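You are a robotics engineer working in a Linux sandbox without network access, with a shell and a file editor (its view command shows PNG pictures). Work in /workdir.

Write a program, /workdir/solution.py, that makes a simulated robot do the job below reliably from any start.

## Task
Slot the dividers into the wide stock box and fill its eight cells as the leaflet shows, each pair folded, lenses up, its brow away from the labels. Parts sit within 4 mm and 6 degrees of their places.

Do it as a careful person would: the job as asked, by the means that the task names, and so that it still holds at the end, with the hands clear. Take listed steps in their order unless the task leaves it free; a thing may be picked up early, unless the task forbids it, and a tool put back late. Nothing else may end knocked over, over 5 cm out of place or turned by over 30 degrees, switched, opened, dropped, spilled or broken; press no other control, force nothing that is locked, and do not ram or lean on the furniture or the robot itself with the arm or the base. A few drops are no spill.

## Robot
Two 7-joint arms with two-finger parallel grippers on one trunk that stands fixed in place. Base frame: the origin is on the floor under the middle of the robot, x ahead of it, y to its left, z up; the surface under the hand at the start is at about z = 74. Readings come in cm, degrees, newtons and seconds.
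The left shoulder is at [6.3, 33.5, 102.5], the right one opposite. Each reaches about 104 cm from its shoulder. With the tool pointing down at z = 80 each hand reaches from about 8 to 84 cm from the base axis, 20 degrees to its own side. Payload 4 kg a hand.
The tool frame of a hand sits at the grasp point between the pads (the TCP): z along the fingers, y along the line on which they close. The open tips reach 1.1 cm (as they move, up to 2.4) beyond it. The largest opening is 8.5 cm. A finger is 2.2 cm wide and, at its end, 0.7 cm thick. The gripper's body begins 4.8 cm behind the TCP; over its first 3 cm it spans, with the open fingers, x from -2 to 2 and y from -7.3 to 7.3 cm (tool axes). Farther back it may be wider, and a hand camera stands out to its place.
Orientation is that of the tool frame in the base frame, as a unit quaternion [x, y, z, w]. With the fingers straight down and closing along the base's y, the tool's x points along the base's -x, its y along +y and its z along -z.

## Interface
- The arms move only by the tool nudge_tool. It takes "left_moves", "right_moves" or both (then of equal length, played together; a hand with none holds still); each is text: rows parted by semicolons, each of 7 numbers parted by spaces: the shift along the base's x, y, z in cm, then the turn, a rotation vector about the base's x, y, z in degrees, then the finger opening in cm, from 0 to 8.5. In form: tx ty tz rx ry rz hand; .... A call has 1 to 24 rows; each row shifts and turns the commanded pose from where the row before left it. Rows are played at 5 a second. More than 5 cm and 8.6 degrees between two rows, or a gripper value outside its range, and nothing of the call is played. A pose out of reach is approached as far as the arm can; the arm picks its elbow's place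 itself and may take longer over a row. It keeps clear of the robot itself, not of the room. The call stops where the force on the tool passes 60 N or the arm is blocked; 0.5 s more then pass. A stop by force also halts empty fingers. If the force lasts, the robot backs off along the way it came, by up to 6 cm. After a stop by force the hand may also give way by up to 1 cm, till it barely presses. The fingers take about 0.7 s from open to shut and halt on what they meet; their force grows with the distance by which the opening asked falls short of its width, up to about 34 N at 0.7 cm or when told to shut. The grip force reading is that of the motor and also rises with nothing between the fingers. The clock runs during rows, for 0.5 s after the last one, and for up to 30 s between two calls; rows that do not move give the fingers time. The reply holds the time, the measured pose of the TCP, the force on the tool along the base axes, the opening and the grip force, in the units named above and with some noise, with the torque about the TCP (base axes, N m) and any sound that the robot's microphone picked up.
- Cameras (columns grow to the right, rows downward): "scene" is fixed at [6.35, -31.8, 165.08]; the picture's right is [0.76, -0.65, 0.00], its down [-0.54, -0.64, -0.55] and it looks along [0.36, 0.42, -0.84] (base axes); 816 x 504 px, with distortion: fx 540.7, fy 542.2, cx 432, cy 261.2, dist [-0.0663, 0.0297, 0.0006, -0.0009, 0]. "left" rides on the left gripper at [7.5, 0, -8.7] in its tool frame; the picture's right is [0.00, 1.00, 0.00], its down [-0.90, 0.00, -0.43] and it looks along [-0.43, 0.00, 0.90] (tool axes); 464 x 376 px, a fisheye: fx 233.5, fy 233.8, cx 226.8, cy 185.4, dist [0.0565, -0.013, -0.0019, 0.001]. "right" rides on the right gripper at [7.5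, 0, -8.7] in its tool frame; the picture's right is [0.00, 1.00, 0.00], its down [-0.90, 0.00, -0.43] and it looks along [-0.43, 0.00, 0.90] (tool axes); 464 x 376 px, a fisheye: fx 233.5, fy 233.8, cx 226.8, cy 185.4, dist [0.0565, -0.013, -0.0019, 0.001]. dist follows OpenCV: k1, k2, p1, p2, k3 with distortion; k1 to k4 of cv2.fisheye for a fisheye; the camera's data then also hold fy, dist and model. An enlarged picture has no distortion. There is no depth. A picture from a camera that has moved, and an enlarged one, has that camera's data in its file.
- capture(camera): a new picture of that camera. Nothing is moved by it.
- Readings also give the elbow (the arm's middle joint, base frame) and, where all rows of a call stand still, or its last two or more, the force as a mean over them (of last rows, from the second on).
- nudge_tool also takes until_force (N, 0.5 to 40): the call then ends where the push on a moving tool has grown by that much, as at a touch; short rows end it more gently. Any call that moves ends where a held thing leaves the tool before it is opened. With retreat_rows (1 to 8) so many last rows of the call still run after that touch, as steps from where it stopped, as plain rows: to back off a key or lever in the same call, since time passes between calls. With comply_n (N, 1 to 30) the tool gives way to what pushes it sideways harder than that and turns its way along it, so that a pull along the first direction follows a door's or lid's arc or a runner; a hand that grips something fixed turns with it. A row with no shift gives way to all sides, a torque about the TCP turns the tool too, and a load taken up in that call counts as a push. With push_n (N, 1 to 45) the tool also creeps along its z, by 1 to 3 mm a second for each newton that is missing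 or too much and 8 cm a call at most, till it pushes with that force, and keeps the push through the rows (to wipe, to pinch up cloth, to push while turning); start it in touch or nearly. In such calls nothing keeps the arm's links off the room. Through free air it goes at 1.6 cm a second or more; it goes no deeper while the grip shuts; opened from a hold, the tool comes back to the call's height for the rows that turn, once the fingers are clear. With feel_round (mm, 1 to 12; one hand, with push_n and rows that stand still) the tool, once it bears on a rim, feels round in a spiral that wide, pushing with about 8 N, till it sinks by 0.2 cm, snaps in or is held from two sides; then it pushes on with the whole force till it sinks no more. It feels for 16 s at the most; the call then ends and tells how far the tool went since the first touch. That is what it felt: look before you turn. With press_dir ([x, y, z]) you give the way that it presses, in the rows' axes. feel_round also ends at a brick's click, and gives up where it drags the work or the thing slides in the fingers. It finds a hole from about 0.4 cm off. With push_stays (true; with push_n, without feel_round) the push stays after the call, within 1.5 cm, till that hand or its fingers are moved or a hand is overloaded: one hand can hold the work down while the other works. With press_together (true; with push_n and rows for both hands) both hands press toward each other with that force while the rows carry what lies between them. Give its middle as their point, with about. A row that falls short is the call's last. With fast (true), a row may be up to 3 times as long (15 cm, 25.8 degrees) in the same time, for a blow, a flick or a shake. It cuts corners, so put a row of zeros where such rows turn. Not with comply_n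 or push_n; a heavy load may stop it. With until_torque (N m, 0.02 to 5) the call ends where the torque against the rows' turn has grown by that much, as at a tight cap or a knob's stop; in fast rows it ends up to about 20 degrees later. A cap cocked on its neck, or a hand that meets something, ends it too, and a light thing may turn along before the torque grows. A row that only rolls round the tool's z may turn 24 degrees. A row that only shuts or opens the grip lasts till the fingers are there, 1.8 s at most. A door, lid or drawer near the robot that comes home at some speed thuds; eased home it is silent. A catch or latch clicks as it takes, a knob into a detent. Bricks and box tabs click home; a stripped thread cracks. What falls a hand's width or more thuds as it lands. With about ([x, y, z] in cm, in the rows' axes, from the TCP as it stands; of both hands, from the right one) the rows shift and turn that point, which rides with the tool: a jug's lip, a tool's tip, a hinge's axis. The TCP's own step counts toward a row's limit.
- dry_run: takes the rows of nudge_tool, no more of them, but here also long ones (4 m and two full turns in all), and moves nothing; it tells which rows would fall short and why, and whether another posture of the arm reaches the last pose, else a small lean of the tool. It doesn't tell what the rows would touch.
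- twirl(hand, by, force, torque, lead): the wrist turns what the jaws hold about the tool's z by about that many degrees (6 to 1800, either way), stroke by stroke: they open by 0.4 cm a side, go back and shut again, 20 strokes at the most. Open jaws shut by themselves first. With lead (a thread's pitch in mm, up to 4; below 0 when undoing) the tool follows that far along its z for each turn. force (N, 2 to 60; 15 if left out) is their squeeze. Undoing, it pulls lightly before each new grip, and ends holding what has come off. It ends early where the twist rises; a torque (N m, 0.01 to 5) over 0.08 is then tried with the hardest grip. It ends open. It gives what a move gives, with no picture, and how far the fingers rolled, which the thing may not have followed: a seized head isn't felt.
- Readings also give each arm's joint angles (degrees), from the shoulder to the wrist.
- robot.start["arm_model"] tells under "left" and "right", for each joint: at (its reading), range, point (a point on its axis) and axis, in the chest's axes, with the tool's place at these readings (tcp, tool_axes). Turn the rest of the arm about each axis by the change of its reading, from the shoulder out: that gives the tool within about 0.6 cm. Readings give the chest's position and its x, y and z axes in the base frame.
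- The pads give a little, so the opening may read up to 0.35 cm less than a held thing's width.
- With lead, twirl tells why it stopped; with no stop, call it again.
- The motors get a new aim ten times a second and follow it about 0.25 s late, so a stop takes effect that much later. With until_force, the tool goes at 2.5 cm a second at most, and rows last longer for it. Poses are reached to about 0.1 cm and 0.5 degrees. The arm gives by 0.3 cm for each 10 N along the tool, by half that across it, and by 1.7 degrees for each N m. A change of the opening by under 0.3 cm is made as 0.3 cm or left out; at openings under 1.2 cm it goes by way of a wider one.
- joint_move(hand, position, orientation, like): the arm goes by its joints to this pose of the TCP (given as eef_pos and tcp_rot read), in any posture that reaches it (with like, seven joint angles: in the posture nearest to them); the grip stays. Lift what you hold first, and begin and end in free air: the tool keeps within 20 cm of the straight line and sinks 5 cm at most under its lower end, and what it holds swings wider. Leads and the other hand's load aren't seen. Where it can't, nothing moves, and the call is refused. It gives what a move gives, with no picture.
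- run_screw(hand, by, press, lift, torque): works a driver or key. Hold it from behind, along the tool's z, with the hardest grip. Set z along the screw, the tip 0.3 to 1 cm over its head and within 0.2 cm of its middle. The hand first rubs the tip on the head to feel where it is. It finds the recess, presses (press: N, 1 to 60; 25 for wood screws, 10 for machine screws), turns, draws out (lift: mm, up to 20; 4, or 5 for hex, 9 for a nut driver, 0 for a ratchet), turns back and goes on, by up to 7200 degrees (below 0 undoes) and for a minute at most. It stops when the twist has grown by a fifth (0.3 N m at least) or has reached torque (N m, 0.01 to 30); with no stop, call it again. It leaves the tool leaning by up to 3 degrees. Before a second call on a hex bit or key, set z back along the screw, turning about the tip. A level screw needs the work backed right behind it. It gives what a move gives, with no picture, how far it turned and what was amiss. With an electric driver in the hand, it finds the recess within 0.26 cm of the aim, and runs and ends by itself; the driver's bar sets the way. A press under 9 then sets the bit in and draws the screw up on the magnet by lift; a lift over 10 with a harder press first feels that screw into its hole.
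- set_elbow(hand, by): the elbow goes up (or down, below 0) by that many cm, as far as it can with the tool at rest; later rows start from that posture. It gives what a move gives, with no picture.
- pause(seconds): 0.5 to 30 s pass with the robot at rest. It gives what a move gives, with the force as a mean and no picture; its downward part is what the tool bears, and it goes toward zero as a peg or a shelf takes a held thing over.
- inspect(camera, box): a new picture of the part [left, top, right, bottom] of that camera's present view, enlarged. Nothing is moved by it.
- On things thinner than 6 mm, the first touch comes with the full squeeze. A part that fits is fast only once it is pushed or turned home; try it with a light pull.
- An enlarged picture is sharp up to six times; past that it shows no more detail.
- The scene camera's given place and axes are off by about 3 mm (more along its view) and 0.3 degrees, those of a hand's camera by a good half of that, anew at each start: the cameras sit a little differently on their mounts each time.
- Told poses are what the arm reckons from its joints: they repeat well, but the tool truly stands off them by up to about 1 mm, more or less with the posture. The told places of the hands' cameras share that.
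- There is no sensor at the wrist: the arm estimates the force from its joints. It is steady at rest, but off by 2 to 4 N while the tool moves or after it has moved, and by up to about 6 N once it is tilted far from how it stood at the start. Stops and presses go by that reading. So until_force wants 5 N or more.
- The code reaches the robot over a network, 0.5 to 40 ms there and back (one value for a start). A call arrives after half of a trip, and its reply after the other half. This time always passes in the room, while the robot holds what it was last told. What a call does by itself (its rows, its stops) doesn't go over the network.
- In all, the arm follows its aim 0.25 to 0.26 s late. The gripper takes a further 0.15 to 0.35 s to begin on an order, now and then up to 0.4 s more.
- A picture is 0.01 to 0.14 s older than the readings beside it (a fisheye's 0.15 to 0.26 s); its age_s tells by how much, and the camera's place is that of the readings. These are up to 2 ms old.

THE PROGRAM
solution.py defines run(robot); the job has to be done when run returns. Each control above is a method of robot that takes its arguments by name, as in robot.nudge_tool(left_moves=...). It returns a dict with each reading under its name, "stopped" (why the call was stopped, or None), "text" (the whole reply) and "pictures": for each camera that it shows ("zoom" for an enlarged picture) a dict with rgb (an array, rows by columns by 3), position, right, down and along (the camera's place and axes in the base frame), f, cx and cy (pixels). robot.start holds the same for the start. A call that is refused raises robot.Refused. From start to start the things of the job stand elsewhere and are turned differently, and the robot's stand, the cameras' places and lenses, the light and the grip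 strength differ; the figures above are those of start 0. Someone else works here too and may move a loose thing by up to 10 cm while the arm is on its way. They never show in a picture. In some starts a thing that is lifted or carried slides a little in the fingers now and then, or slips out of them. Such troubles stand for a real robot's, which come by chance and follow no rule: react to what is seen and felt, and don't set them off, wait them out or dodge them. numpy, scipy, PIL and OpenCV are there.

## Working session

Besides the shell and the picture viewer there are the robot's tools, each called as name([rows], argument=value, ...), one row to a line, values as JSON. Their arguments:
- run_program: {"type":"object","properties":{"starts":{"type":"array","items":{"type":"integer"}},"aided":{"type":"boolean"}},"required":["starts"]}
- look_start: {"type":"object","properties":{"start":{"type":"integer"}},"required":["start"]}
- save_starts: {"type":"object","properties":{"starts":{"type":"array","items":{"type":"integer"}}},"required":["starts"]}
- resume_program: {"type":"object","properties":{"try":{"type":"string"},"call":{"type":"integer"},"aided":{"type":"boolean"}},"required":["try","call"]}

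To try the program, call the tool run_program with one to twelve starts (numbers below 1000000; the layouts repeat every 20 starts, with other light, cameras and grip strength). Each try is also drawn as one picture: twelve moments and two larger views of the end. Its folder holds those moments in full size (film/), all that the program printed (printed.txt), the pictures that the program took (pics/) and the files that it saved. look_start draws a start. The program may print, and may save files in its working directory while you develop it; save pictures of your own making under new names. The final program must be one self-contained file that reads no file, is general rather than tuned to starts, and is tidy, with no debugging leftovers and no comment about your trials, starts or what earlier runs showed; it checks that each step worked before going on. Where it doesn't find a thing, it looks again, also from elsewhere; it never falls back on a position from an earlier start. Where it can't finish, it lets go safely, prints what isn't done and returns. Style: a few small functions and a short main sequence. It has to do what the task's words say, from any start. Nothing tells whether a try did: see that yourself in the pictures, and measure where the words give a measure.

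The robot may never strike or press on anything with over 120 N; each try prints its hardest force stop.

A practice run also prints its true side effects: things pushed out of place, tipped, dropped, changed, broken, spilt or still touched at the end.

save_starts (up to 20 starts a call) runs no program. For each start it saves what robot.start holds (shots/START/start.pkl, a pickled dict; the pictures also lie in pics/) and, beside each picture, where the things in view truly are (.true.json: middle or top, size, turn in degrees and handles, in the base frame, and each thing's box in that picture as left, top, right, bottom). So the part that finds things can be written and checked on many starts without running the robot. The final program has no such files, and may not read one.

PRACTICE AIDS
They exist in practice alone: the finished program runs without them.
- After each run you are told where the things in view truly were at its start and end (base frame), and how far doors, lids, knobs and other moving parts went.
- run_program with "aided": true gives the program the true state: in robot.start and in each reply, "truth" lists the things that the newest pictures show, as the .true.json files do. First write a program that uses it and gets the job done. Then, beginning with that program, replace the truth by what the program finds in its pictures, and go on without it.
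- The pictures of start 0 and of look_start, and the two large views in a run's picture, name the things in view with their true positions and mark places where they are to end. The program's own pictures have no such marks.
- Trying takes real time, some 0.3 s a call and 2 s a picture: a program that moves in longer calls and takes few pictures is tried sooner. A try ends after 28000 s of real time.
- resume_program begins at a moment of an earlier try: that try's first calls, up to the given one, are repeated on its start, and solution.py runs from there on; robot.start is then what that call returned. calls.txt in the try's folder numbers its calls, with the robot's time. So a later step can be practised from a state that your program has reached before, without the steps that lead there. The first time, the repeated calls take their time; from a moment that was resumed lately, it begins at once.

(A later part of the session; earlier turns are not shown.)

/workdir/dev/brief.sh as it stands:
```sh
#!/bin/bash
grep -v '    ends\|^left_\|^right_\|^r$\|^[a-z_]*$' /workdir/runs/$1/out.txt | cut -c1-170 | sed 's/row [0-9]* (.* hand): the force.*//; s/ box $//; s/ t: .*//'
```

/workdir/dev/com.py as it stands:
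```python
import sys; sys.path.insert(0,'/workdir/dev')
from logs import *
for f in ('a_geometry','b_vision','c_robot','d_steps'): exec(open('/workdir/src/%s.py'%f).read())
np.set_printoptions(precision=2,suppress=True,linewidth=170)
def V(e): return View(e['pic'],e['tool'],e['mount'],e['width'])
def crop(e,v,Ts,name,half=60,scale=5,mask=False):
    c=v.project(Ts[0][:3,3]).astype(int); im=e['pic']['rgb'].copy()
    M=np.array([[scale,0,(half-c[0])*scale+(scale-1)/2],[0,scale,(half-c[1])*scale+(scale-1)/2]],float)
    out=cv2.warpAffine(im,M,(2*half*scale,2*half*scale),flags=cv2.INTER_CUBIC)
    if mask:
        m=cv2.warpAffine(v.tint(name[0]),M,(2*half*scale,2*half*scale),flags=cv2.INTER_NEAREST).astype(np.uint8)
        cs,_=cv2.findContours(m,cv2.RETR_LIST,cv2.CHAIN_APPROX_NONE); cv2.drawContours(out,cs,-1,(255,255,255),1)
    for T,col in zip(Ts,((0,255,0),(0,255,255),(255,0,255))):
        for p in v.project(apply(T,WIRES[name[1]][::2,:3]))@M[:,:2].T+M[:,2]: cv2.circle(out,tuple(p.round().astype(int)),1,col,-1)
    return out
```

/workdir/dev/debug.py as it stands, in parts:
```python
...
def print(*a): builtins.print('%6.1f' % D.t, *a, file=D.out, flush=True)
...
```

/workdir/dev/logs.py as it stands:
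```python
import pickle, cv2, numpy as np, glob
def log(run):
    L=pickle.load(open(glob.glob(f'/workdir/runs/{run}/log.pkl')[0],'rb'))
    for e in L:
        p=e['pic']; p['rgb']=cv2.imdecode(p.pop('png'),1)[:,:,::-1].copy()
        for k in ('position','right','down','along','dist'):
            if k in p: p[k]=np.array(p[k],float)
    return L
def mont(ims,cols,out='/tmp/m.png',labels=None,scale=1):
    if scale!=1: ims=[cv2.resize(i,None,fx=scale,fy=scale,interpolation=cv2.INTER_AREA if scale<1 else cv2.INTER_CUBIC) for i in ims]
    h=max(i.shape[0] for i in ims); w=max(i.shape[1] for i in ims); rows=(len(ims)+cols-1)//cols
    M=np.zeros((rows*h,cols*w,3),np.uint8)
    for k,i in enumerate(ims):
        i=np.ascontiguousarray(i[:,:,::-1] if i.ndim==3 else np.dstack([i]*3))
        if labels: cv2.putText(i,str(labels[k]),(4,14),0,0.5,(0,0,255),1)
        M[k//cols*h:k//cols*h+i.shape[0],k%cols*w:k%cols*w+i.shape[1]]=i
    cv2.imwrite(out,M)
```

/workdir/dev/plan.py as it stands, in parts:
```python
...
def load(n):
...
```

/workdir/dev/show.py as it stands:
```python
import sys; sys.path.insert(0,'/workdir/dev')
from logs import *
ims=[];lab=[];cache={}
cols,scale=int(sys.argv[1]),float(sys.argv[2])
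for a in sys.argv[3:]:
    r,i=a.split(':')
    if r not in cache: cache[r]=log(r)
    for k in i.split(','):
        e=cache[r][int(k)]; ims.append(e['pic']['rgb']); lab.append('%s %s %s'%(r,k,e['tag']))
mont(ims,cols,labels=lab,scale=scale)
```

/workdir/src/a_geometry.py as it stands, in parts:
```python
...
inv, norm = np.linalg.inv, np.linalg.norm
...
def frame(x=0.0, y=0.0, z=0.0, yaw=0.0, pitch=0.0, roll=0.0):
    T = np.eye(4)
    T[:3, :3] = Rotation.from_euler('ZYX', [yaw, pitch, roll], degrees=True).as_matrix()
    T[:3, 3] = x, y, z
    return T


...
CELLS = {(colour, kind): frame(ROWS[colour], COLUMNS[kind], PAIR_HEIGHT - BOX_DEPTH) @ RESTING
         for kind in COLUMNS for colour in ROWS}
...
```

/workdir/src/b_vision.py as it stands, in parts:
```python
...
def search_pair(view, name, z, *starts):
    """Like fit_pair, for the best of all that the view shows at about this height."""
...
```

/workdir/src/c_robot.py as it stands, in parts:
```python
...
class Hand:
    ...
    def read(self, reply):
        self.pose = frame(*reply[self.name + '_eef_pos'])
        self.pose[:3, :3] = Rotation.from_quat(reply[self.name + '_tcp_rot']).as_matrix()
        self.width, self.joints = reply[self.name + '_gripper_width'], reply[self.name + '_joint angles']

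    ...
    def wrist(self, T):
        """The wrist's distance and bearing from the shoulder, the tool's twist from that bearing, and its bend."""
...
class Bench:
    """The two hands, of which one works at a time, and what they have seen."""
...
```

View /tmp/m.png

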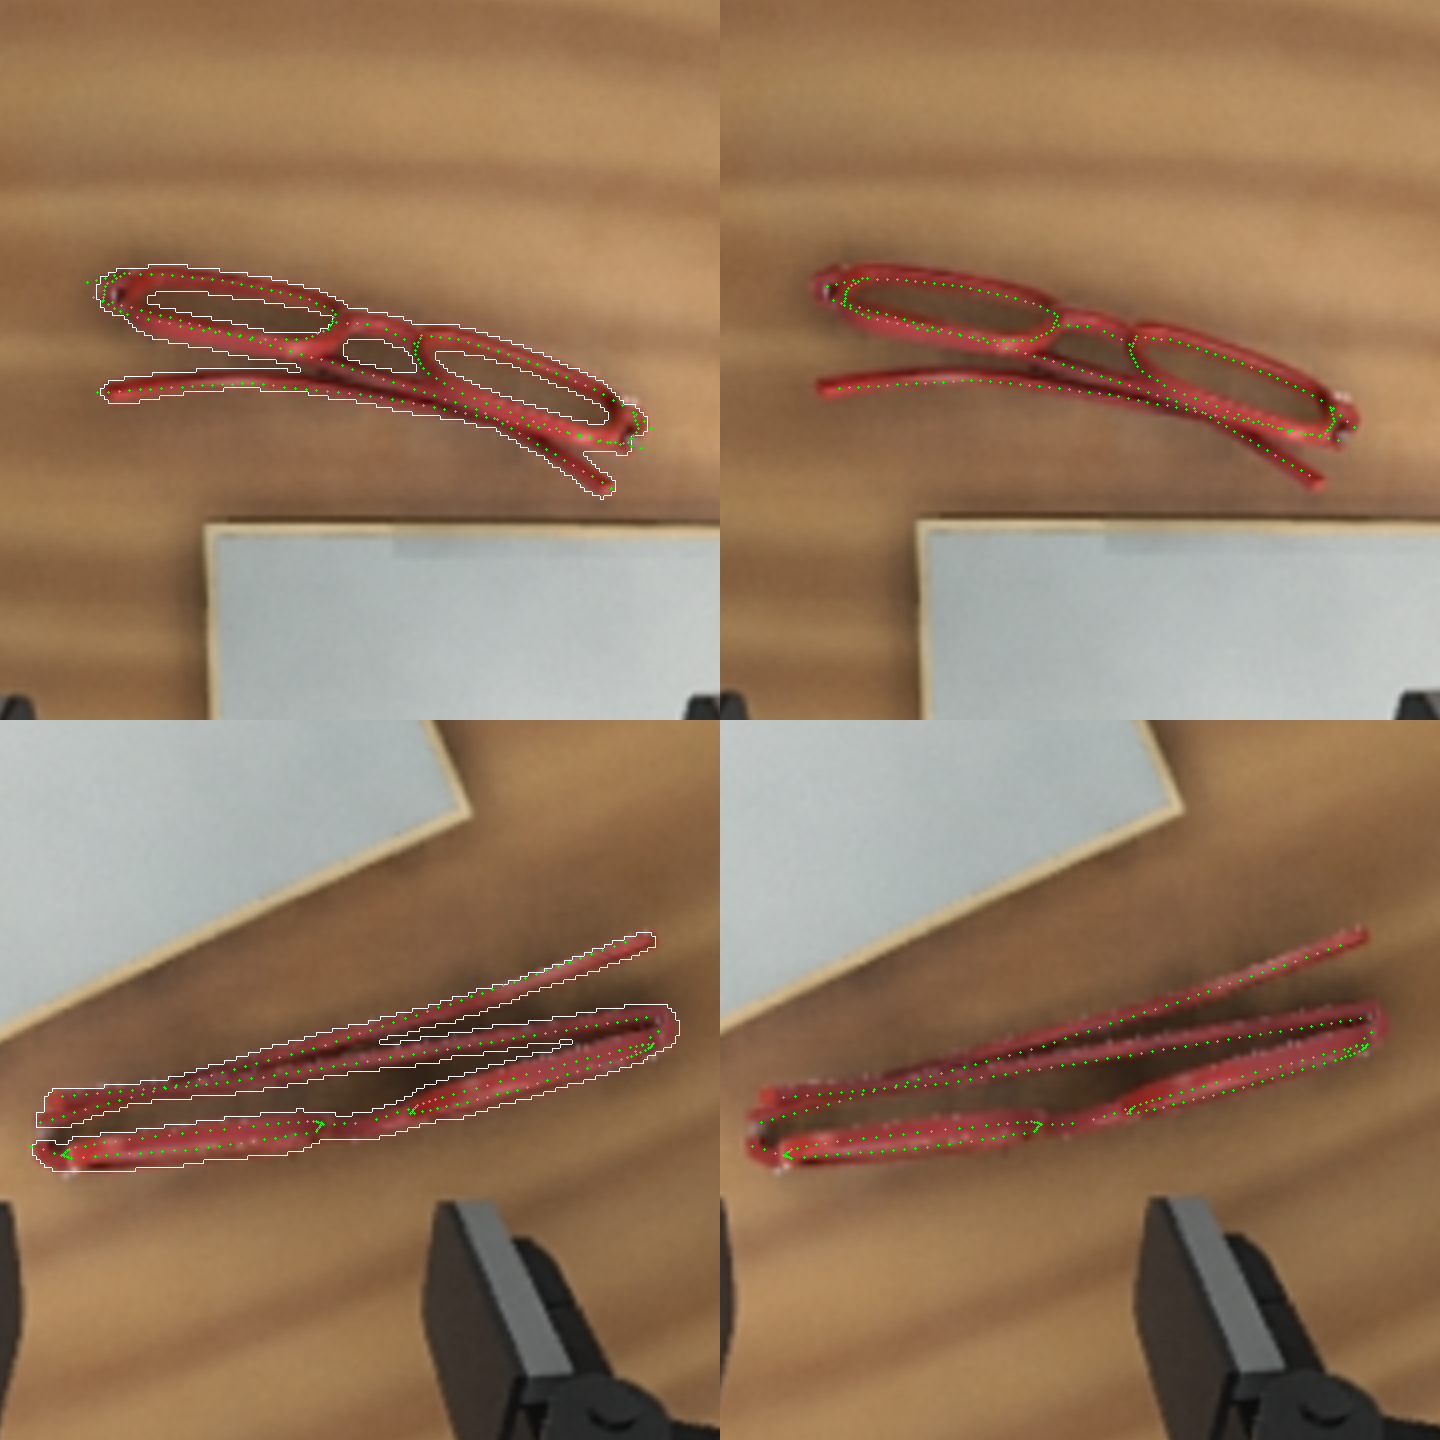

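```bash
cd /workdir; dev/brief.sh 017_start38 | grep -n '==' | head -30; dev/brief.sh 017_start38 | awk '/== green reading/{f=1} f' | cut -c1-150 | head -70
```

```text
4:  53.0 == brown divider left call 35
9:  87.8 == brown divider middle call 54
15: 114.5 == brown divider right call 73
21: 144.7 == white divider near call 93
29: 179.2 == white divider middle call 112
35: 205.5 == white divider far call 134
70: 349.5 == blue sunglasses call 241
83: 380.1 == green sunglasses call 261
92: 406.0 == yellow sunglasses call 278
103: 436.5 == red sunglasses call 298
112: 463.1 == blue reading glasses call 315
119: 487.7 == green reading glasses call 331
189: 709.4 == yellow reading glasses call 460
197: 734.9 == red reading glasses call 477
 487.7 == green reading glasses call 331
 495.6     set_elbow left [94 -45 82 107 46 83 -21] -> [107 -16 129 107 14 64 17]
 497.5   located score 0.91 to cell [-2.48 33.84 -2.97 0.58 0.21 2.69] err [-0.05 -0.06 0.06 0.28] tilt 5/5
 497.5   plan left grasp [-1.30 3.40 0.44] axis [0.00 0.13 -0.99] flip False place None
 499.4     set_elbow left [107 -18 120 140 -6 21 20] -> [113 -15 130 140 -18 22 33]
 501.9   confirm 0.90 [0.04 0.09 -0.02 -1.44 0.21 0.50] err [-0.01 0.03 0.05 0.78] tilt 4/5
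 503.8   confirm 0.91 [-0.00 -0.02 -0.07 0.30 -0.30 -0.09] err [-0.02 0.01 -0.02 0.68] tilt 4/5
 510.2     SHORT left [41.49 10.00 84.80] [41.71 4.60 84.87] [175 -68 94 102 68 94 -95] [52 -45 45 59]
 510.2 green reading glasses: the left hand was stopped on its way
 522.7     set_elbow left [129 -68 82 124 70 95 -77] -> [136 -33 121 124 51 54 -51]
 526.0     set_elbow left [173 -24 112 122 46 50 -88] -> [173 -24 112 122 46 50 -88]
 528.2   located score 0.93 to cell [-2.48 33.94 -2.94 -1.11 0.17 2.92] err [0.08 -0.02 0.09 0.61] tilt 3/5
 528.2   plan left grasp [-1.30 3.39 0.64] axis [0.00 0.05 -1.00] flip False place None
 531.0     set_elbow left [120 -38 102 122 45 59 -42] -> [146 -19 148 122 14 44 -7]
 532.7   confirm 0.91 [-0.00 0.07 -0.14 0.13 0.29 0.23] err [0.07 0.06 -0.04 0.84] tilt 4/5
 534.5   confirm 0.92 [-0.04 -0.01 0.02 0.37 -0.16 -0.27] err [0.03 0.04 -0.02 0.57] tilt 4/5
 541.4     SHORT left [41.64 7.65 85.09] [41.79 4.69 85.08] [175 -67 94 102 67 89 -95] [50 -43 43 54]
 541.4 green reading glasses: the left hand was stopped on its way
 545.0     stop call 364 left [39.36, 38.03, 85.98] F [0.3, -1.5, -0.2] w 5.02 row 9 (left hand): the arm was blocked (upper arm
 548.0     stop call 365 left [39.66, 38.51, 82.38] F [-1.3, 1.1, 0.4] w 5.02 row 7 (left hand): the arm was blocked (upper arm
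 550.5     stop call 366 left [39.86, 38.51, 80.01] F [-2.1, 2.6, 4.8] w 5.02 row 6 (left hand): the arm was blocked (upper arm
 552.4     stop call 367 left [39.83, 38.31, 78.78] F [-0.7, -6.1, -3.0] w 5.02 row 3 (left hand): the arm was blocked (upper arm
 552.4     feel left 0.63 w 5.02
 559.0     set_elbow left [125 -64 83 124 68 88 -71] -> [143 -24 139 124 35 43 -30]
 562.2     set_elbow left [175 -23 115 122 45 50 -86] -> [174 -23 115 122 45 50 -86]
 564.4   located score 0.93 to cell [-2.24 33.74 -2.96 -1.16 0.09 1.53] err [-0.00 0.02 0.06 1.15] tilt 3/5
 564.4   plan left grasp [-0.80 3.40 0.44] axis [0.00 0.13 -0.99] flip False place None
 566.9     set_elbow left [120 -37 104 123 43 57 -41] -> [140 -20 140 122 18 44 -11]
 568.7   confirm 0.90 [-0.03 -0.02 -0.07 0.01 0.38 0.37] err [-0.03 0.01 -0.02 1.53] tilt 3/5
 570.5   confirm 0.90 [0.02 -0.03 -0.08 0.30 -0.35 -0.01] err [-0.01 0.08 -0.10 1.52] tilt 4/5
 577.2     SHORT left [42.01 10.30 84.80] [42.34 4.58 84.87] [175 -70 92 102 69 96 -95] [52 -45 44 59]
 577.2 green reading glasses: the left hand was stopped on its way
 589.6     set_elbow left [130 -70 80 123 71 98 -76] -> [134 -36 116 123 54 57 -53]
 593.0     set_elbow left [172 -25 111 122 47 50 -89] -> [175 -22 116 122 44 48 -85]
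 595.2   located score 0.92 to cell [-2.26 33.54 -2.96 0.61 0.06 1.14] err [-0.04 -0.00 0.04 0.74] tilt 5/5
 595.2   plan left grasp [-1.24 3.37 0.67] axis [-0.26 0.13 -0.96] flip False place None
 599.7     set_elbow left [100 -36 96 141 47 28 -40] -> [127 -13 145 140 -29 23 44]
 602.4   confirm 0.90 [0.07 0.07 -0.07 -0.90 0.69 0.24] err [0.03 0.07 -0.02 0.98] tilt 4/5
 604.2   confirm 0.84 [0.01 0.01 -0.07 0.05 -1.03 0.09] err [0.04 0.09 -0.09 1.07] tilt 4/5
 610.3     SHORT left [41.81 9.98 85.03] [42.14 4.61 85.06] [175 -73 93 88 60 101 -85] [57 -39 38 75]
 610.3 green reading glasses: the left hand was stopped on its way
 624.8     set_elbow left [136 -67 93 107 60 98 -63] -> [165 -34 160 106 24 62 -21]
 628.2     set_elbow left [175 -22 116 122 44 48 -85] -> [175 -22 116 122 43 48 -85]
 630.3   located score 0.90 to cell [-2.28 33.38 -2.92 0.20 0.02 0.85] err [-0.04 -0.05 0.05 0.46] tilt 5/5
 630.3   plan left grasp [-1.30 -3.40 0.44] axis [0.00 -0.13 -0.99] flip False place None
 634.7     set_elbow left [99 -36 96 141 49 28 -42] -> [122 -14 139 141 -26 22 41]
 636.9   confirm 0.93 [0.01 0.08 -0.07 -1.06 -0.76 0.22] err [-0.04 0.03 -0.02 0.67] tilt 4/5
 638.7   confirm 0.90 [-0.04 0.02 0.02 -0.12 -0.38 -0.13] err [-0.08 0.05 0.00 0.53] tilt 4/5
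 644.7     SHORT left [41.67 2.05 84.36] [41.78 -1.83 84.33] [175 -66 95 102 68 77 -94] [51 -44 43 47]
 644.7 green reading glasses: the left hand was stopped on its way
 658.1     set_elbow left [126 -67 82 125 67 80 -72] -> [126 -67 82 125 66 79 -72]
 662.3     set_elbow left [169 -45 88 122 63 73 -108] -> [174 -23 115 122 45 49 -86]
 664.5   located score 0.93 to cell [-2.16 33.50 -2.96 -1.51 0.05 1.29] err [-0.00 0.05 0.01 0.98] tilt 3/5
 664.5   plan left grasp [-1.30 3.40 0.44] axis [0.00 0.13 -0.99] flip False place None
 667.3     set_elbow left [122 -37 104 122 43 57 -42] -> [145 -20 145 121 16 44 -10]
 669.0   confirm 0.91 [0.02 -0.02 -0.01 0.46 0.43 0.05] err [0.02 0.04 -0.00 1.03] tilt 4/5
 670.8   confirm 0.91 [-0.01 -0.01 -0.03 0.38 -0.41 0.21] err [0.01 0.03 -0.03 1.24] tilt 4/5
 677.1     SHORT left [41.39 10.12 84.82] [41.79 4.65 84.84] [175 -68 94 102 67 93 -95] [52 -45 45 59]
 677.1 green reading glasses: the left hand was stopped on its way
 689.7     set_elbow left [131 -68 83 124 70 95 -76] -> [140 -31 126 123 48 52 -47]
 693.2     set_elbow left [174 -23 113 122 46 50 -88] -> [174 -23 113 122 46 50 -88]
 695.3   located score 0.92 to cell [-2.02 33.51 -2.96 0.36 0.02 0.88] err [0.10 -0.02 0.04 0.55] tilt 5/5
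 695.3   plan left grasp [-0.80 3.39 0.64] axis [0.00 0.05 -1.00] flip False place None
 699.5     set_elbow left [99 -40 93 141 53 31 -47] -> [114 -17 128 141 -15 20 29]
 701.8   confirm 0.91 [-0.09 0.08 -0.07 -1.14 0.68 0.45] err [0.01 0.06 -0.01 1.01] tilt 4/5
 703.6     stop call 455 left [40.4, 38.28, 79.35] F [1.0, -1.3, 1.7] w 5.68 
 704.6     stop call 456 left [40.4, 38.26, 79.31] F [-0.2, -1.1, 4.2] w 5.71 
 704.6     feel left 1.21 w 5.71
 704.6 green reading glasses: the fingers did not come down beside its lens
 707.1     set_elbow left [140 -26 134 121 35 47 -30] -> [145 -24 142 121 31 45 -25]
```

```bash
cd /workdir; dev/brief.sh 017_start22 | grep '==\|: \|TRUTH\|CAP' | cut -c1-120 | head -70; python - <<'E'
import pickle
s=pickle.load(open('/workdir/shots/0/start.pkl','rb'))
for j in s['arm_model']['left']['joints'] if 'joints' in s['arm_model']['left'] else [s['arm_model']['left']]: print(j)
E
```

```text
  56.5 == brown divider left call 35
  87.6 == brown divider middle call 54
 116.0 == brown divider right call 73
 150.0 == white divider near call 94
 186.6 == white divider middle call 114
 210.3 == white divider far call 132
 235.0 == blue sunglasses call 150
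 263.0 == green sunglasses call 169
 289.6 == yellow sunglasses call 186
 324.4 yellow sunglasses: it is not to be seen
 360.4 yellow sunglasses: it is not to be seen
 400.0 yellow sunglasses: it is not to be seen
 436.4 yellow sunglasses: it is not to be seen
 472.0 yellow sunglasses: it is not to be seen
 502.6     stop call 360 left [40.81, 27.78, 95.96] F [0.8, 1.0, -0.1] w 8.51 row 9 (left hand): the arm was blocked (up
 504.5     stop call 361 left [40.44, 29.54, 96.23] F [0.5, -0.8, 0.4] w 8.51 row 3 (left hand): the arm was blocked (up
 506.4     stop call 362 left [40.2, 30.48, 96.49] F [0.8, -0.5, -0.3] w 8.51 row 3 (left hand): the arm was blocked (up
 507.5     stop call 363 left [39.91, 32.26, 96.72] F [0.6, -0.6, -0.7] w 8.51 row 3 (left hand): the arm was blocked (u
 507.5 yellow sunglasses: it is not to be seen
 518.8     stop call 367 left [33.41, 29.31, 92.03] F [-0.4, -0.2, 0.4] w 8.51 row 8 (left hand): the arm was blocked (u
 539.4     stop call 381 left [40.87, 27.5, 96.06] F [0.0, 0.6, 1.3] w 8.51 row 9 (left hand): the arm was blocked (uppe
 541.3     stop call 382 left [40.55, 27.86, 96.3] F [0.0, 0.6, 0.3] w 8.51 row 3 (left hand): the arm was blocked (uppe
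 543.2     stop call 383 left [40.21, 28.04, 96.47] F [1.6, 0.5, 0.4] w 8.51 row 3 (left hand): the arm was blocked (upp
 545.1     stop call 384 left [39.86, 28.19, 96.7] F [0.7, -0.2, 0.9] w 8.51 row 3 (left hand): the arm was blocked (upp
 567.9 == red sunglasses call 400
 571.3   TRUTH moved yellow sunglasses [32.1, 11.8, 83.0] [31.9, 11.9, 76.6] -90.0 5
 590.4     stop call 420 left [40.0, 28.55, 95.96] F [1.7, -0.9, 0.3] w 8.51 row 9 (left hand): the arm was blocked (upp
 592.3     stop call 421 left [39.7, 27.63, 96.44] F [-0.3, 0.5, -0.1] w 8.51 row 3 (left hand): the arm was blocked (up
 594.2     stop call 422 left [39.41, 27.85, 96.64] F [1.6, 0.4, 0.9] w 8.51 row 3 (left hand): the arm was blocked (upp
 596.1     stop call 423 left [39.21, 27.99, 96.86] F [1.7, 1.4, 0.6] w 8.51 row 3 (left hand): the arm was blocked (upp
 600.9 red sunglasses: it is not to be seen
 630.5     stop call 449 left [39.89, 27.53, 95.99] F [1.5, 0.5, 1.5] w 8.51 row 9 (left hand): the arm was blocked (upp
 632.5     stop call 450 left [39.57, 28.07, 96.26] F [-0.1, -0.1, 0.2] w 8.51 row 3 (left hand): the arm was blocked (u
 633.5     stop call 451 left [39.5, 29.67, 96.57] F [0.3, -1.0, -0.4] w 8.51 row 3 (left hand): the arm was blocked (up
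 635.4     stop call 452 left [39.39, 28.54, 96.91] F [0.2, 1.4, 1.3] w 8.51 row 3 (left hand): the arm was blocked (upp
 638.4     stop call 453 left [39.27, 28.85, 97.04] F [1.2, 0.6, 1.0] w 8.51 row 3 (left hand): the arm was blocked (upp
 640.3     stop call 454 left [39.16, 30.38, 97.21] F [-0.4, -1.7, 1.8] w 8.51 row 3 (left hand): the arm was blocked (u
 642.2     stop call 455 left [39.06, 31.5, 97.45] F [-0.1, -0.9, 0.5] w 8.51 row 3 (left hand): the arm was blocked (up
 648.6 red sunglasses: it is not to be seen
 657.2     stop call 464 left [34.93, 28.53, 95.8] F [0.4, -0.4, 1.0] w 8.51 row 9 (left hand): the arm was blocked (upp
 659.1     stop call 465 left [35.12, 29.71, 96.08] F [-0.3, -0.8, 0.7] w 8.51 row 3 (left hand): the arm was blocked (u
 661.0     stop call 466 left [35.46, 31.43, 96.37] F [-0.1, -0.8, 1.3] w 8.51 row 3 (left hand): the arm was blocked (u
 687.4     stop call 490 left [37.45, 28.91, 95.93] F [1.0, -0.1, 0.2] w 8.51 row 9 (left hand): the arm was blocked (up
 689.7     stop call 491 left [37.49, 30.48, 96.46] F [1.3, 0.4, 0.7] w 8.51 row 4 (left hand): the arm was blocked (upp
 691.6     stop call 492 left [37.5, 31.66, 96.72] F [1.2, 0.2, 1.1] w 8.51 row 3 (left hand): the arm was blocked (uppe
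 693.6     stop call 493 left [37.61, 33.54, 97.31] F [0.3, -1.1, 2.9] w 8.51 row 4 (left hand): the arm was blocked (up
 696.3     stop call 494 left [37.72, 35.22, 97.58] F [0.5, -1.4, 1.9] w 8.51 row 3 (left hand): the arm was blocked (up
 698.3     stop call 495 left [38.08, 38.04, 98.37] F [1.0, -0.2, 0.8] w 8.51 row 4 (left hand): the arm was blocked (up
 699.5     stop call 496 left [38.09, 40.55, 98.45] F [0.2, -0.5, 3.3] w 8.51 row 4 (left hand): the arm was blocked (up
 699.5 red sunglasses: it is not to be seen
 731.4 == yellow sunglasses call 517
 732.9 == blue reading glasses call 519
 758.9     stop call 540 left [38.64, 28.78, 95.91] F [-1.1, -0.1, -0.3] w 8.51 row 9 (left hand): the arm was blocked (
 760.8     stop call 541 left [38.52, 29.86, 96.07] F [-0.2, 0.4, 0.4] w 8.51 row 3 (left hand): the arm was blocked (up
 762.7     stop call 542 left [38.43, 31.57, 96.48] F [1.0, -0.4, 0.3] w 8.51 row 3 (left hand): the arm was blocked (up
 764.6     stop call 543 left [38.44, 33.21, 96.85] F [0.7, -0.8, 0.3] w 8.51 row 3 (left hand): the arm was blocked (up
 769.3 blue reading glasses: it is not to be seen
 796.2     stop call 569 left [40.84, 27.54, 96.1] F [0.3, 0.5, -0.3] w 8.51 row 9 (left hand): the arm was blocked (upp
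 798.1     stop call 570 left [40.52, 27.72, 96.36] F [-0.5, 0.7, 0.8] w 8.51 row 3 (left hand): the arm was blocked (up
 800.0     stop call 571 left [40.16, 27.82, 96.62] F [0.2, 1.3, -0.4] w 8.51 row 3 (left hand): the arm was blocked (up
 801.9     stop call 572 left [39.9, 28.07, 96.81] F [0.6, 1.5, -0.2] w 8.51 row 3 (left hand): the arm was blocked (upp
 806.7 blue reading glasses: it is not to be seen
 836.7     stop call 598 left [38.69, 28.75, 95.92] F [0.8, -1.1, 0.1] w 8.51 row 9 (left hand): the arm was blocked (up
 838.6     stop call 599 left [38.53, 29.78, 96.23] F [-0.7, -0.7, -0.3] w 8.51 row 3 (left hand): the arm was blocked (
 839.7     stop call 600 left [38.46, 31.33, 96.51] F [-0.9, -1.1, 0.2] w 8.51 row 3 (left hand): the arm was blocked (u
 841.6     stop call 601 left [38.36, 31.66, 96.72] F [-0.3, -0.7, 1.0] w 8.51 row 3 (left hand): the arm was blocked (u
 846.3 blue reading glasses: it is not to be seen
 902.7 == green reading glasses call 650
 929.6 == yellow reading glasses call 668
 956.3 == red reading glasses call 685
{'at': [31.74, 31.37, 66.72, 86.96, -29.03, 80.71, -143.4], 'range': [[-175.0, 175.0], [-126.0, 126.0], [-175.0, 175.0], [2.0, 145.0], [-175.0, 175.0], [-117.0, 117.0], [-175.0, 175.0]], 'point': [[6.0, 33.0, -12.84], [6.28, 33.46, 0.0], [15.93, 28.24, 17.96], [25.54, 22.0, 35.62], [42.35, 33.78, 31.98], [50.76, 40.0, 30.28], [50.8, 39.98, 13.53]], 'axis': [[0.0, 0.0, -1.0], [0.5261, 0.8504, 0.0], [0.4427, -0.2739, 0.8538], [-0.4591, 0.7487, 0.4782], [0.7926, 0.5883, -0.1602], [-0.5961, 0.8029, -0.001], [0.0016, 0.0, -1.0]], 'slides': [False, False, False, False, False, False, False], 'tcp': [50.82, 39.98, -0.67], 'tool_axes': [[-1.0, 0.0002, -0.0016], [0.0002, 1.0, 0.0], [0.0016, 0.0, -1.0]]}
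```

```bash
cd /workdir; grep -m2 -A3 'was blocked' runs/017_start22/out.txt | cut -c1-250; grep -n 'blocked' runs/017_start22/calls.txt | head -3 | cut -c1-400; head -5 runs/017_start22/calls.txt | cut -c1-200; python - <<'E'
exec(open('/workdir/dev/com.py').read())
import pickle
J=pickle.load(open('runs/017_start22/joints.pkl','rb'))
for j in J:
    if j[2]=='left' and 185<j[0]<365: print(j[0],'%.0f'%j[1],np.round(j[3]),np.round(j[5]),np.round(j[6]))
E
```

```text
 502.6     stop call 360 left [40.81, 27.78, 95.96] F [0.8, 1.0, -0.1] w 8.51 row 9 (left hand): the arm was blocked (upper arm
 504.5     stop call 361 left [40.44, 29.54, 96.23] F [0.5, -0.8, 0.4] w 8.51 row 3 (left hand): the arm was blocked (upper arm
 506.4     stop call 362 left [40.2, 30.48, 96.49] F [0.8, -0.5, -0.3] w 8.51 row 3 (left hand): the arm was blocked (upper arm
 507.5     stop call 363 left [39.91, 32.26, 96.72] F [0.6, -0.6, -0.7] w 8.51 row 3 (left hand): the arm was blocked (upper arm
 507.5 survey 4
1 9.5 s joint_move
2 10.7 s nudge_tool
3 20.6 s joint_move
4 21.7 s nudge_tool
5 21.7 s capture
190 298 [33. 32. 94.] [ 23.   4.  21. 126.  -1.  52.  -1.] [  9.  32. 144.]
192 300 [29. 46. 92.] [ 20.  -7.  58. 139.  -6.  34.  43.] [  2.  35. 144.]
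194 301 [29. 46. 92.] [ 20.  -7.  58. 139.  -5.  34.  42.] [  2.  35. 144.]
195 303 [43. 46. 92.] [ 18.  17.  54. 122. -34.  41.  57.] [ 18.  30. 143.]
197 304 [43. 46. 92.] [  9.  15.  41. 121. -28.  38.  51.] [ 17.  32. 143.]
198 306 [43. 32. 92.] [ 38.  11.  40. 126. -13.  33.  11.] [ 13.  29. 144.]
200 306 [43. 32. 92.] [ 37.  11.  40. 126. -13.  33.  11.] [ 13.  29. 144.]
201 309 [43.  4. 92.] [ 71.  26.  37. 105.  -9.  43. -33.] [ 13.  16. 140.]
203 310 [29.  4. 92.] [ 97.  16.  44. 119.   1.  40. -56.] [  5.  21. 143.]
205 314 [38. 47. 98.] [ 32.  17.  70. 110. -18.  66.  46.] [ 18.  27. 142.]
221 336 [38. 47. 98.] [-11.  10.  14. 109.  -3.  62.  27.] [ 13.  35. 144.]
222 338 [33. 32. 94.] [  6.   4.   3. 125.   0.  52.  -3.] [  9.  33. 144.]
224 340 [29. 46. 92.] [-13.  -4.  27. 139. -13.  35.  50.] [  4.  33. 144.]
226 341 [43. 46. 92.] [ -4.  13.  25. 121. -20.  36.  43.] [ 16.  34. 143.]
228 343 [43. 32. 92.] [ 21.   9.  22. 126.  -6.  32.   5.] [ 13.  31. 144.]
230 345 [43.  4. 92.] [ 59.  24.  18. 105.   4.  42. -45.] [ 15.  19. 141.]
232 347 [29.  4. 92.] [ 77.  14.  19. 120.  12.  41. -68.] [  9.  23. 143.]
234 350 [38. 46. 98.] [ 23.  13.  55. 110. -12.  63.  37.] [ 15.  30. 143.]
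250 371 [38. 46. 98.] [ -1.  10.  26. 109.  -4.  62.  28.] [ 13.  34. 144.]
251 373 [33. 33. 94.] [ 14.   4.  16. 125.  -1.  52.   2.] [  9.  33. 144.]
253 374 [29. 46. 92.] [  9.  -4.  48. 139. -10.  34.  47.] [  3.  34. 144.]
255 375 [29. 46. 92.] [  9.  -4.  48. 139. -10.  34.  47.] [  3.  34. 144.]
256 377 [43. 46. 92.] [ 10.  15.  42. 121. -28.  39.  51.] [ 18.  32. 143.]
258 379 [43. 47. 92.] [-12.  13.  16. 120. -17.  36.  39.] [ 15.  35. 143.]
259 380 [43. 33. 92.] [ 11.  10.  13. 125.  -5.  32.   5.] [ 13.  32. 144.]
261 382 [43.  5. 92.] [ 49.  22.   9. 106.   9.  42. -48.] [ 17.  21. 141.]
263 384 [29.  5. 92.] [ 67.  12.   8. 121.  16.  41. -72.] [ 10.  25. 144.]
265 387 [38. 47. 98.] [ 15.  11.  45. 109.  -9.  63.  34.] [ 14.  31. 144.]
283 410 [38. 47. 98.] [ 15.  11.  45. 110.  -9.  63.  34.] [ 15.  31. 144.]
284 412 [35. 30. 92.] [ 36.  -0.  28. 136.   4.  30. -11.] [  6.  34. 145.]
286 414 [35. 47. 92.] [  6.   5.  41. 131. -20.  35.  50.] [ 10.  33. 144.]
288 415 [35. 46. 92.] [  6.   5.  41. 131. -20.  35.  50.] [ 10.  33. 144.]
289 416 [49. 46. 92.] [  6.  22.  35. 111. -28.  42.  46.] [ 22.  32. 141.]
291 418 [49. 30. 92.] [ 35.  19.  39. 115. -20.  37.  15.] [ 18.  25. 142.]
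293 420 [49.  2. 92.] [ 67.  34.  41.  93. -18.  49. -22.] [ 16.  11. 137.]
295 422 [49.  2. 92.] [ 52.  30.  18.  93.  -1.  47. -37.] [ 20.  16. 139.]
296 424 [35.  2. 92.] [ 71.  20.  21. 111.   6.  42. -56.] [ 11.  20. 142.]
298 427 [38. 47. 98.] [ 16.  12.  47. 109.  -9.  63.  34.] [ 15.  31. 144.]
314 446 [38. 47. 98.] [ 16.  12.  47. 109.  -9.  63.  34.] [ 15.  31. 144.]
315 448 [35. 34. 92.] [ 32.  -2.  35. 137.   0.  30.   3.] [  6.  34. 144.]
317 449 [35. 46. 92.] [  9.   4.  44. 132. -20.  34.  50.] [ 10.  33. 144.]
319 450 [35. 46. 92.] [  9.   4.  44. 132. -20.  34.  50.] [ 10.  33. 144.]
320 452 [49. 46. 92.] [  8.  22.  38. 112. -30.  42.  47.] [ 22.  31. 141.]
322 453 [49. 34. 92.] [ 29.  19.  41. 116. -24.  38.  26.] [ 19.  27. 142.]
324 455 [49. 34. 92.] [ 17.  17.  24. 115. -14.  36.  17.] [ 18.  30. 143.]
325 457 [49.  6. 92.] [ 54.  27.  24. 100.  -5.  43. -30.] [ 18.  18. 140.]
327 459 [35.  7. 92.] [ 75.  16.  30. 118.   4.  39. -50.] [ 10.  22. 143.]
329 462 [38. 46. 98.] [ 22.  13.  55. 110. -11.  64.  37.] [ 15.  30. 143.]
345 483 [38. 46. 98.] [ -5.  10.  21. 109.  -4.  63.  28.] [ 13.  34. 144.]
346 485 [31. 31. 92.] [ 22.  -1.  -6. 138.  31.  41. -50.] [  6.  34. 145.]
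348 488 [31. 46. 92.] [ 49.  -9.  82. 137.   2.  32.  32.] [  3.  38. 144.]
350 488 [31. 46. 92.] [ 49.  -9.  82. 137.   2.  32.  32.] [  3.  38. 144.]
351 490 [45. 46. 92.] [112. -23. 126. 118.  23.  37.   1.] [ 13.  47. 142.]
353 493 [45. 46. 92.] [143. -16. 168. 117.  -5.  35.  30.] [ 16.  38. 143.]
354 494 [45. 29. 92.] [158. -14. 149. 121.  17.  34. -21.] [ 16.  35. 143.]
356 495 [45. 29. 92.] [158. -14. 149. 121.  16.  34. -20.] [ 16.  35. 143.]
357 498 [46.  4. 92.] [175. -54.  95. 102.  70.  80. -95.] [ 40.  35. 128.]
358 499 [46.  4. 92.] [175. -54.  95. 102.  70.  80. -95.] [ 40.  35. 128.]
359 499 [45.  4. 92.] [175. -54.  95. 103.  70.  80. -96.] [ 40.  34. 128.]
360 503 [41. 28. 96.] [131. -55.  71. 117.  56.  86. -73.] [ 29.  58. 127.]
361 504 [40. 30. 96.] [126. -51.  74. 117.  53.  83. -66.] [ 26.  58. 130.]
362 506 [40. 30. 96.] [123. -46.  76. 117.  50.  79. -60.] [ 23.  58. 132.]
363 508 [40. 32. 97.] [120. -47.  75. 117.  50.  80. -58.] [ 22.  59. 132.]
364 511 [40. 32. 97.] [131.  -9. 126. 117.  11.  54.  -8.] [ 11.  37. 144.]
```

```bash
cd /workdir; dev/brief.sh 017_start22 | awk '/== yellow sun/{f=1} f' | cut -c1-150 | head -24; cat runs/017_start22/printed.txt | tail -20 | cut -c1-300
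```

```text
 289.6 == yellow sunglasses call 186
 301.1     set_elbow left [20 -7 58 139 -6 34 43] -> [20 -7 58 139 -5 34 42]
 304.0     set_elbow left [18 17 54 122 -34 41 57] -> [9 15 41 121 -28 38 51]
 306.4     set_elbow left [38 11 40 126 -13 33 11] -> [37 11 40 126 -13 33 11]
 320.8 survey 10
 324.4 yellow sunglasses: it is not to be seen
 336.1     set_elbow left [32 17 70 110 -18 66 46] -> [-11 10 14 109 -3 62 27]
 356.9 survey 10
 360.4 yellow sunglasses: it is not to be seen
 371.1     set_elbow left [23 13 55 110 -12 63 37] -> [-1 10 26 109 -4 62 28]
 375.3     set_elbow left [9 -4 48 139 -10 34 47] -> [9 -4 48 139 -10 34 47]
 378.6     set_elbow left [10 15 42 121 -28 39 51] -> [-12 13 16 120 -17 36 39]
 390.1     set_elbow right [-13 -4 -40 138 7 32 -32] -> [-12 -4 -40 138 7 32 -32]
 393.6     set_elbow right [-10 16 -35 120 24 36 -39] -> [18 12 0 120 7 34 -22]
 396.5 survey 10
 400.0 yellow sunglasses: it is not to be seen
 410.0     set_elbow left [15 11 45 109 -9 63 34] -> [15 11 45 110 -9 63 34]
 414.7     set_elbow left [6 5 41 131 -20 35 50] -> [6 5 41 131 -20 35 50]
 422.0     set_elbow left [67 34 41 93 -18 49 -22] -> [52 30 18 93 -1 47 -37]
 433.3 survey 10
 436.4 yellow sunglasses: it is not to be seen
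 446.1     set_elbow left [16 12 47 109 -9 63 34] -> [16 12 47 109 -9 63 34]
 450.2     set_elbow left [9 4 44 132 -20 34 50] -> [9 4 44 132 -20 34 50]
 454.6     set_elbow left [29 19 41 116 -24 38 26] -> [17 17 24 115 -14 36 17]
```

```bash
cd /workdir; python - <<'E'
exec(open('/workdir/dev/com.py').read())
L=log('017_start22')
idx=[i for i,e in enumerate(L) if e['tag']=='survey']; print(idx[:22])
for i,e in enumerate(L):
    if e['cur']=='yellow sunglasses' and i<66: print(i,e['tag'],e['hand'],e['tool'][:3,3].round(),end='; ')
print()
Vs=[V(L[i]) for i in idx[:10]]
tr={t['name']:t for i in idx[:10] for t in L[i]['truth']}
for name in CELLS:
    t=tr[' '.join(name)]; s=''
    for v in Vs:
        sc,T=search_pair(v,name,76.2)
        s+=' %.2f/%2.0f'%(sc,norm(T[:3,3]-t['centre'])) if sc else '    -   '
    print(name[0][:3],name[1][:3],t['centre'],s)
E
```

```text
[6, 7, 8, 9, 10, 11, 12, 13, 14, 15, 57, 58, 59, 60, 61, 62, 63, 64, 65, 66, 70, 71]
56 locate_pair right [ 39. -23.  87.]; 57 survey left [33. 32. 94.]; 58 survey left [29. 46. 92.]; 59 survey left [43. 46. 92.]; 60 survey left [43. 32. 92.]; 61 survey left [43.  4. 92.]; 62 survey left [29.  4. 92.]; 63 survey right [ 29. -27.  92.]; 64 survey right [ 43. -24.  92.]; 65 survey right [ 43. -37.  92.]; 
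blu sun [44.0, 30.5, 76.2]  0.90/ 0 0.88/ 0 0.89/ 0 0.93/ 0 0.90/ 0 0.88/ 0 0.32/56 0.28/56    -    0.34/57
gre sun [35.7, -23.1, 76.2]  0.30/54 0.29/55    -    0.19/54 0.28/49 0.84/ 1 0.93/ 0 0.89/ 0    -    0.92/ 0
yel sun [27.4, 30.5, 76.2]  0.93/ 0 0.87/ 0    -    0.86/ 0 0.21/55 0.88/ 0 0.31/56 0.31/56 0.30/55 0.30/56
red sun [52.3, -23.1, 76.2]  0.48/54 0.36/56 0.27/55 0.29/54 0.79/ 1 0.69/ 1 0.81/ 0 0.91/ 0 0.91/ 0 0.80/ 0
blu rea [27.5, -23.1, 76.2]  0.22/56 0.31/58 0.34/58 0.27/57 0.35/53 0.91/ 0 0.93/ 0 0.91/ 0    -    0.91/ 0
gre rea [35.8, 30.5, 76.2]  0.93/ 0 0.91/ 0    -    0.92/ 0 0.47/ 4 0.88/ 1 0.11/54 0.54/53    -    0.31/56
yel rea [44.1, -23.1, 76.2]  0.27/56 0.32/57    -    0.34/56 0.90/ 0 0.88/ 0 0.82/ 0 0.93/ 0 0.93/ 0 0.89/ 0
red rea [52.4, 30.5, 76.2]  0.60/ 1 0.91/ 1 0.92/ 0 0.90/ 0 0.86/ 1 0.83/ 1 0.30/54 0.25/54 0.30/56 0.31/55
```

```bash
cd /workdir; python - <<'E'
exec(open('/workdir/dev/com.py').read())
L=log('017_start22'); name=('yellow','sunglasses')
for i in (56,67,68,69):
    e=L[i]; v=V(e); sc,T=search_pair(v,name,76.2); print(i,e['tag'],v.eye,sc,T is not None and T[:3,3],[t['centre'] for t in e['truth'] if t['name']==' '.join(name)])
def look(b,T,**k):
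    got=[]
    b.travel=lambda h,o,tool:got.append((h,tool)); b.glance=lambda:None
    try: b.look(T,**k); h,tool=got[0]; return h.name,tool[:3,3],h.wrist(tool)
    except Failed: return 'NONE'
class R: pass
r=R(); r.start=pickle.load(open(f'/workdir/shots/2/start.pkl','rb')); b=Bench(r); b.box=L[56]['box']; print(b.box[:3,3])
for h in (21,20,19): print(look(b,frame(27.4,30.5,76.2),height=h))
E
python dev/show.py 3 0.8 017_start22:56,57,67
```

```text
56 locate_pair [ 44.1  -23.35  97.2 ] 0.27894285518217765 [ 44.27 -23.04  80.76] [[27.4, 30.5, 76.2]]
67 locate_pair [ 44.29 -23.38  97.29] 0.27898307839233255 [ 44.19 -23.19  76.36] [[27.4, 30.5, 76.2]]
68 recover [ 35.29   4.35 102.3 ] 0.893245241948107 [27.47 30.26 76.22] [[27.4, 30.5, 76.2]]
69 locate_pair [ 44.17 -23.4   97.42] 0.28682868626408553 [ 44.28 -22.98  80.75] [[27.4, 30.5, 76.2]]
[34.98  4.46 78.35]
('left', array([25.38, 32.72, 88.92]), (np.float64(27.020671176247415), np.float64(-24.171600930445855), np.float64(24.171600930445862), np.float64(44.19348287760166)))
NONE
NONE
```

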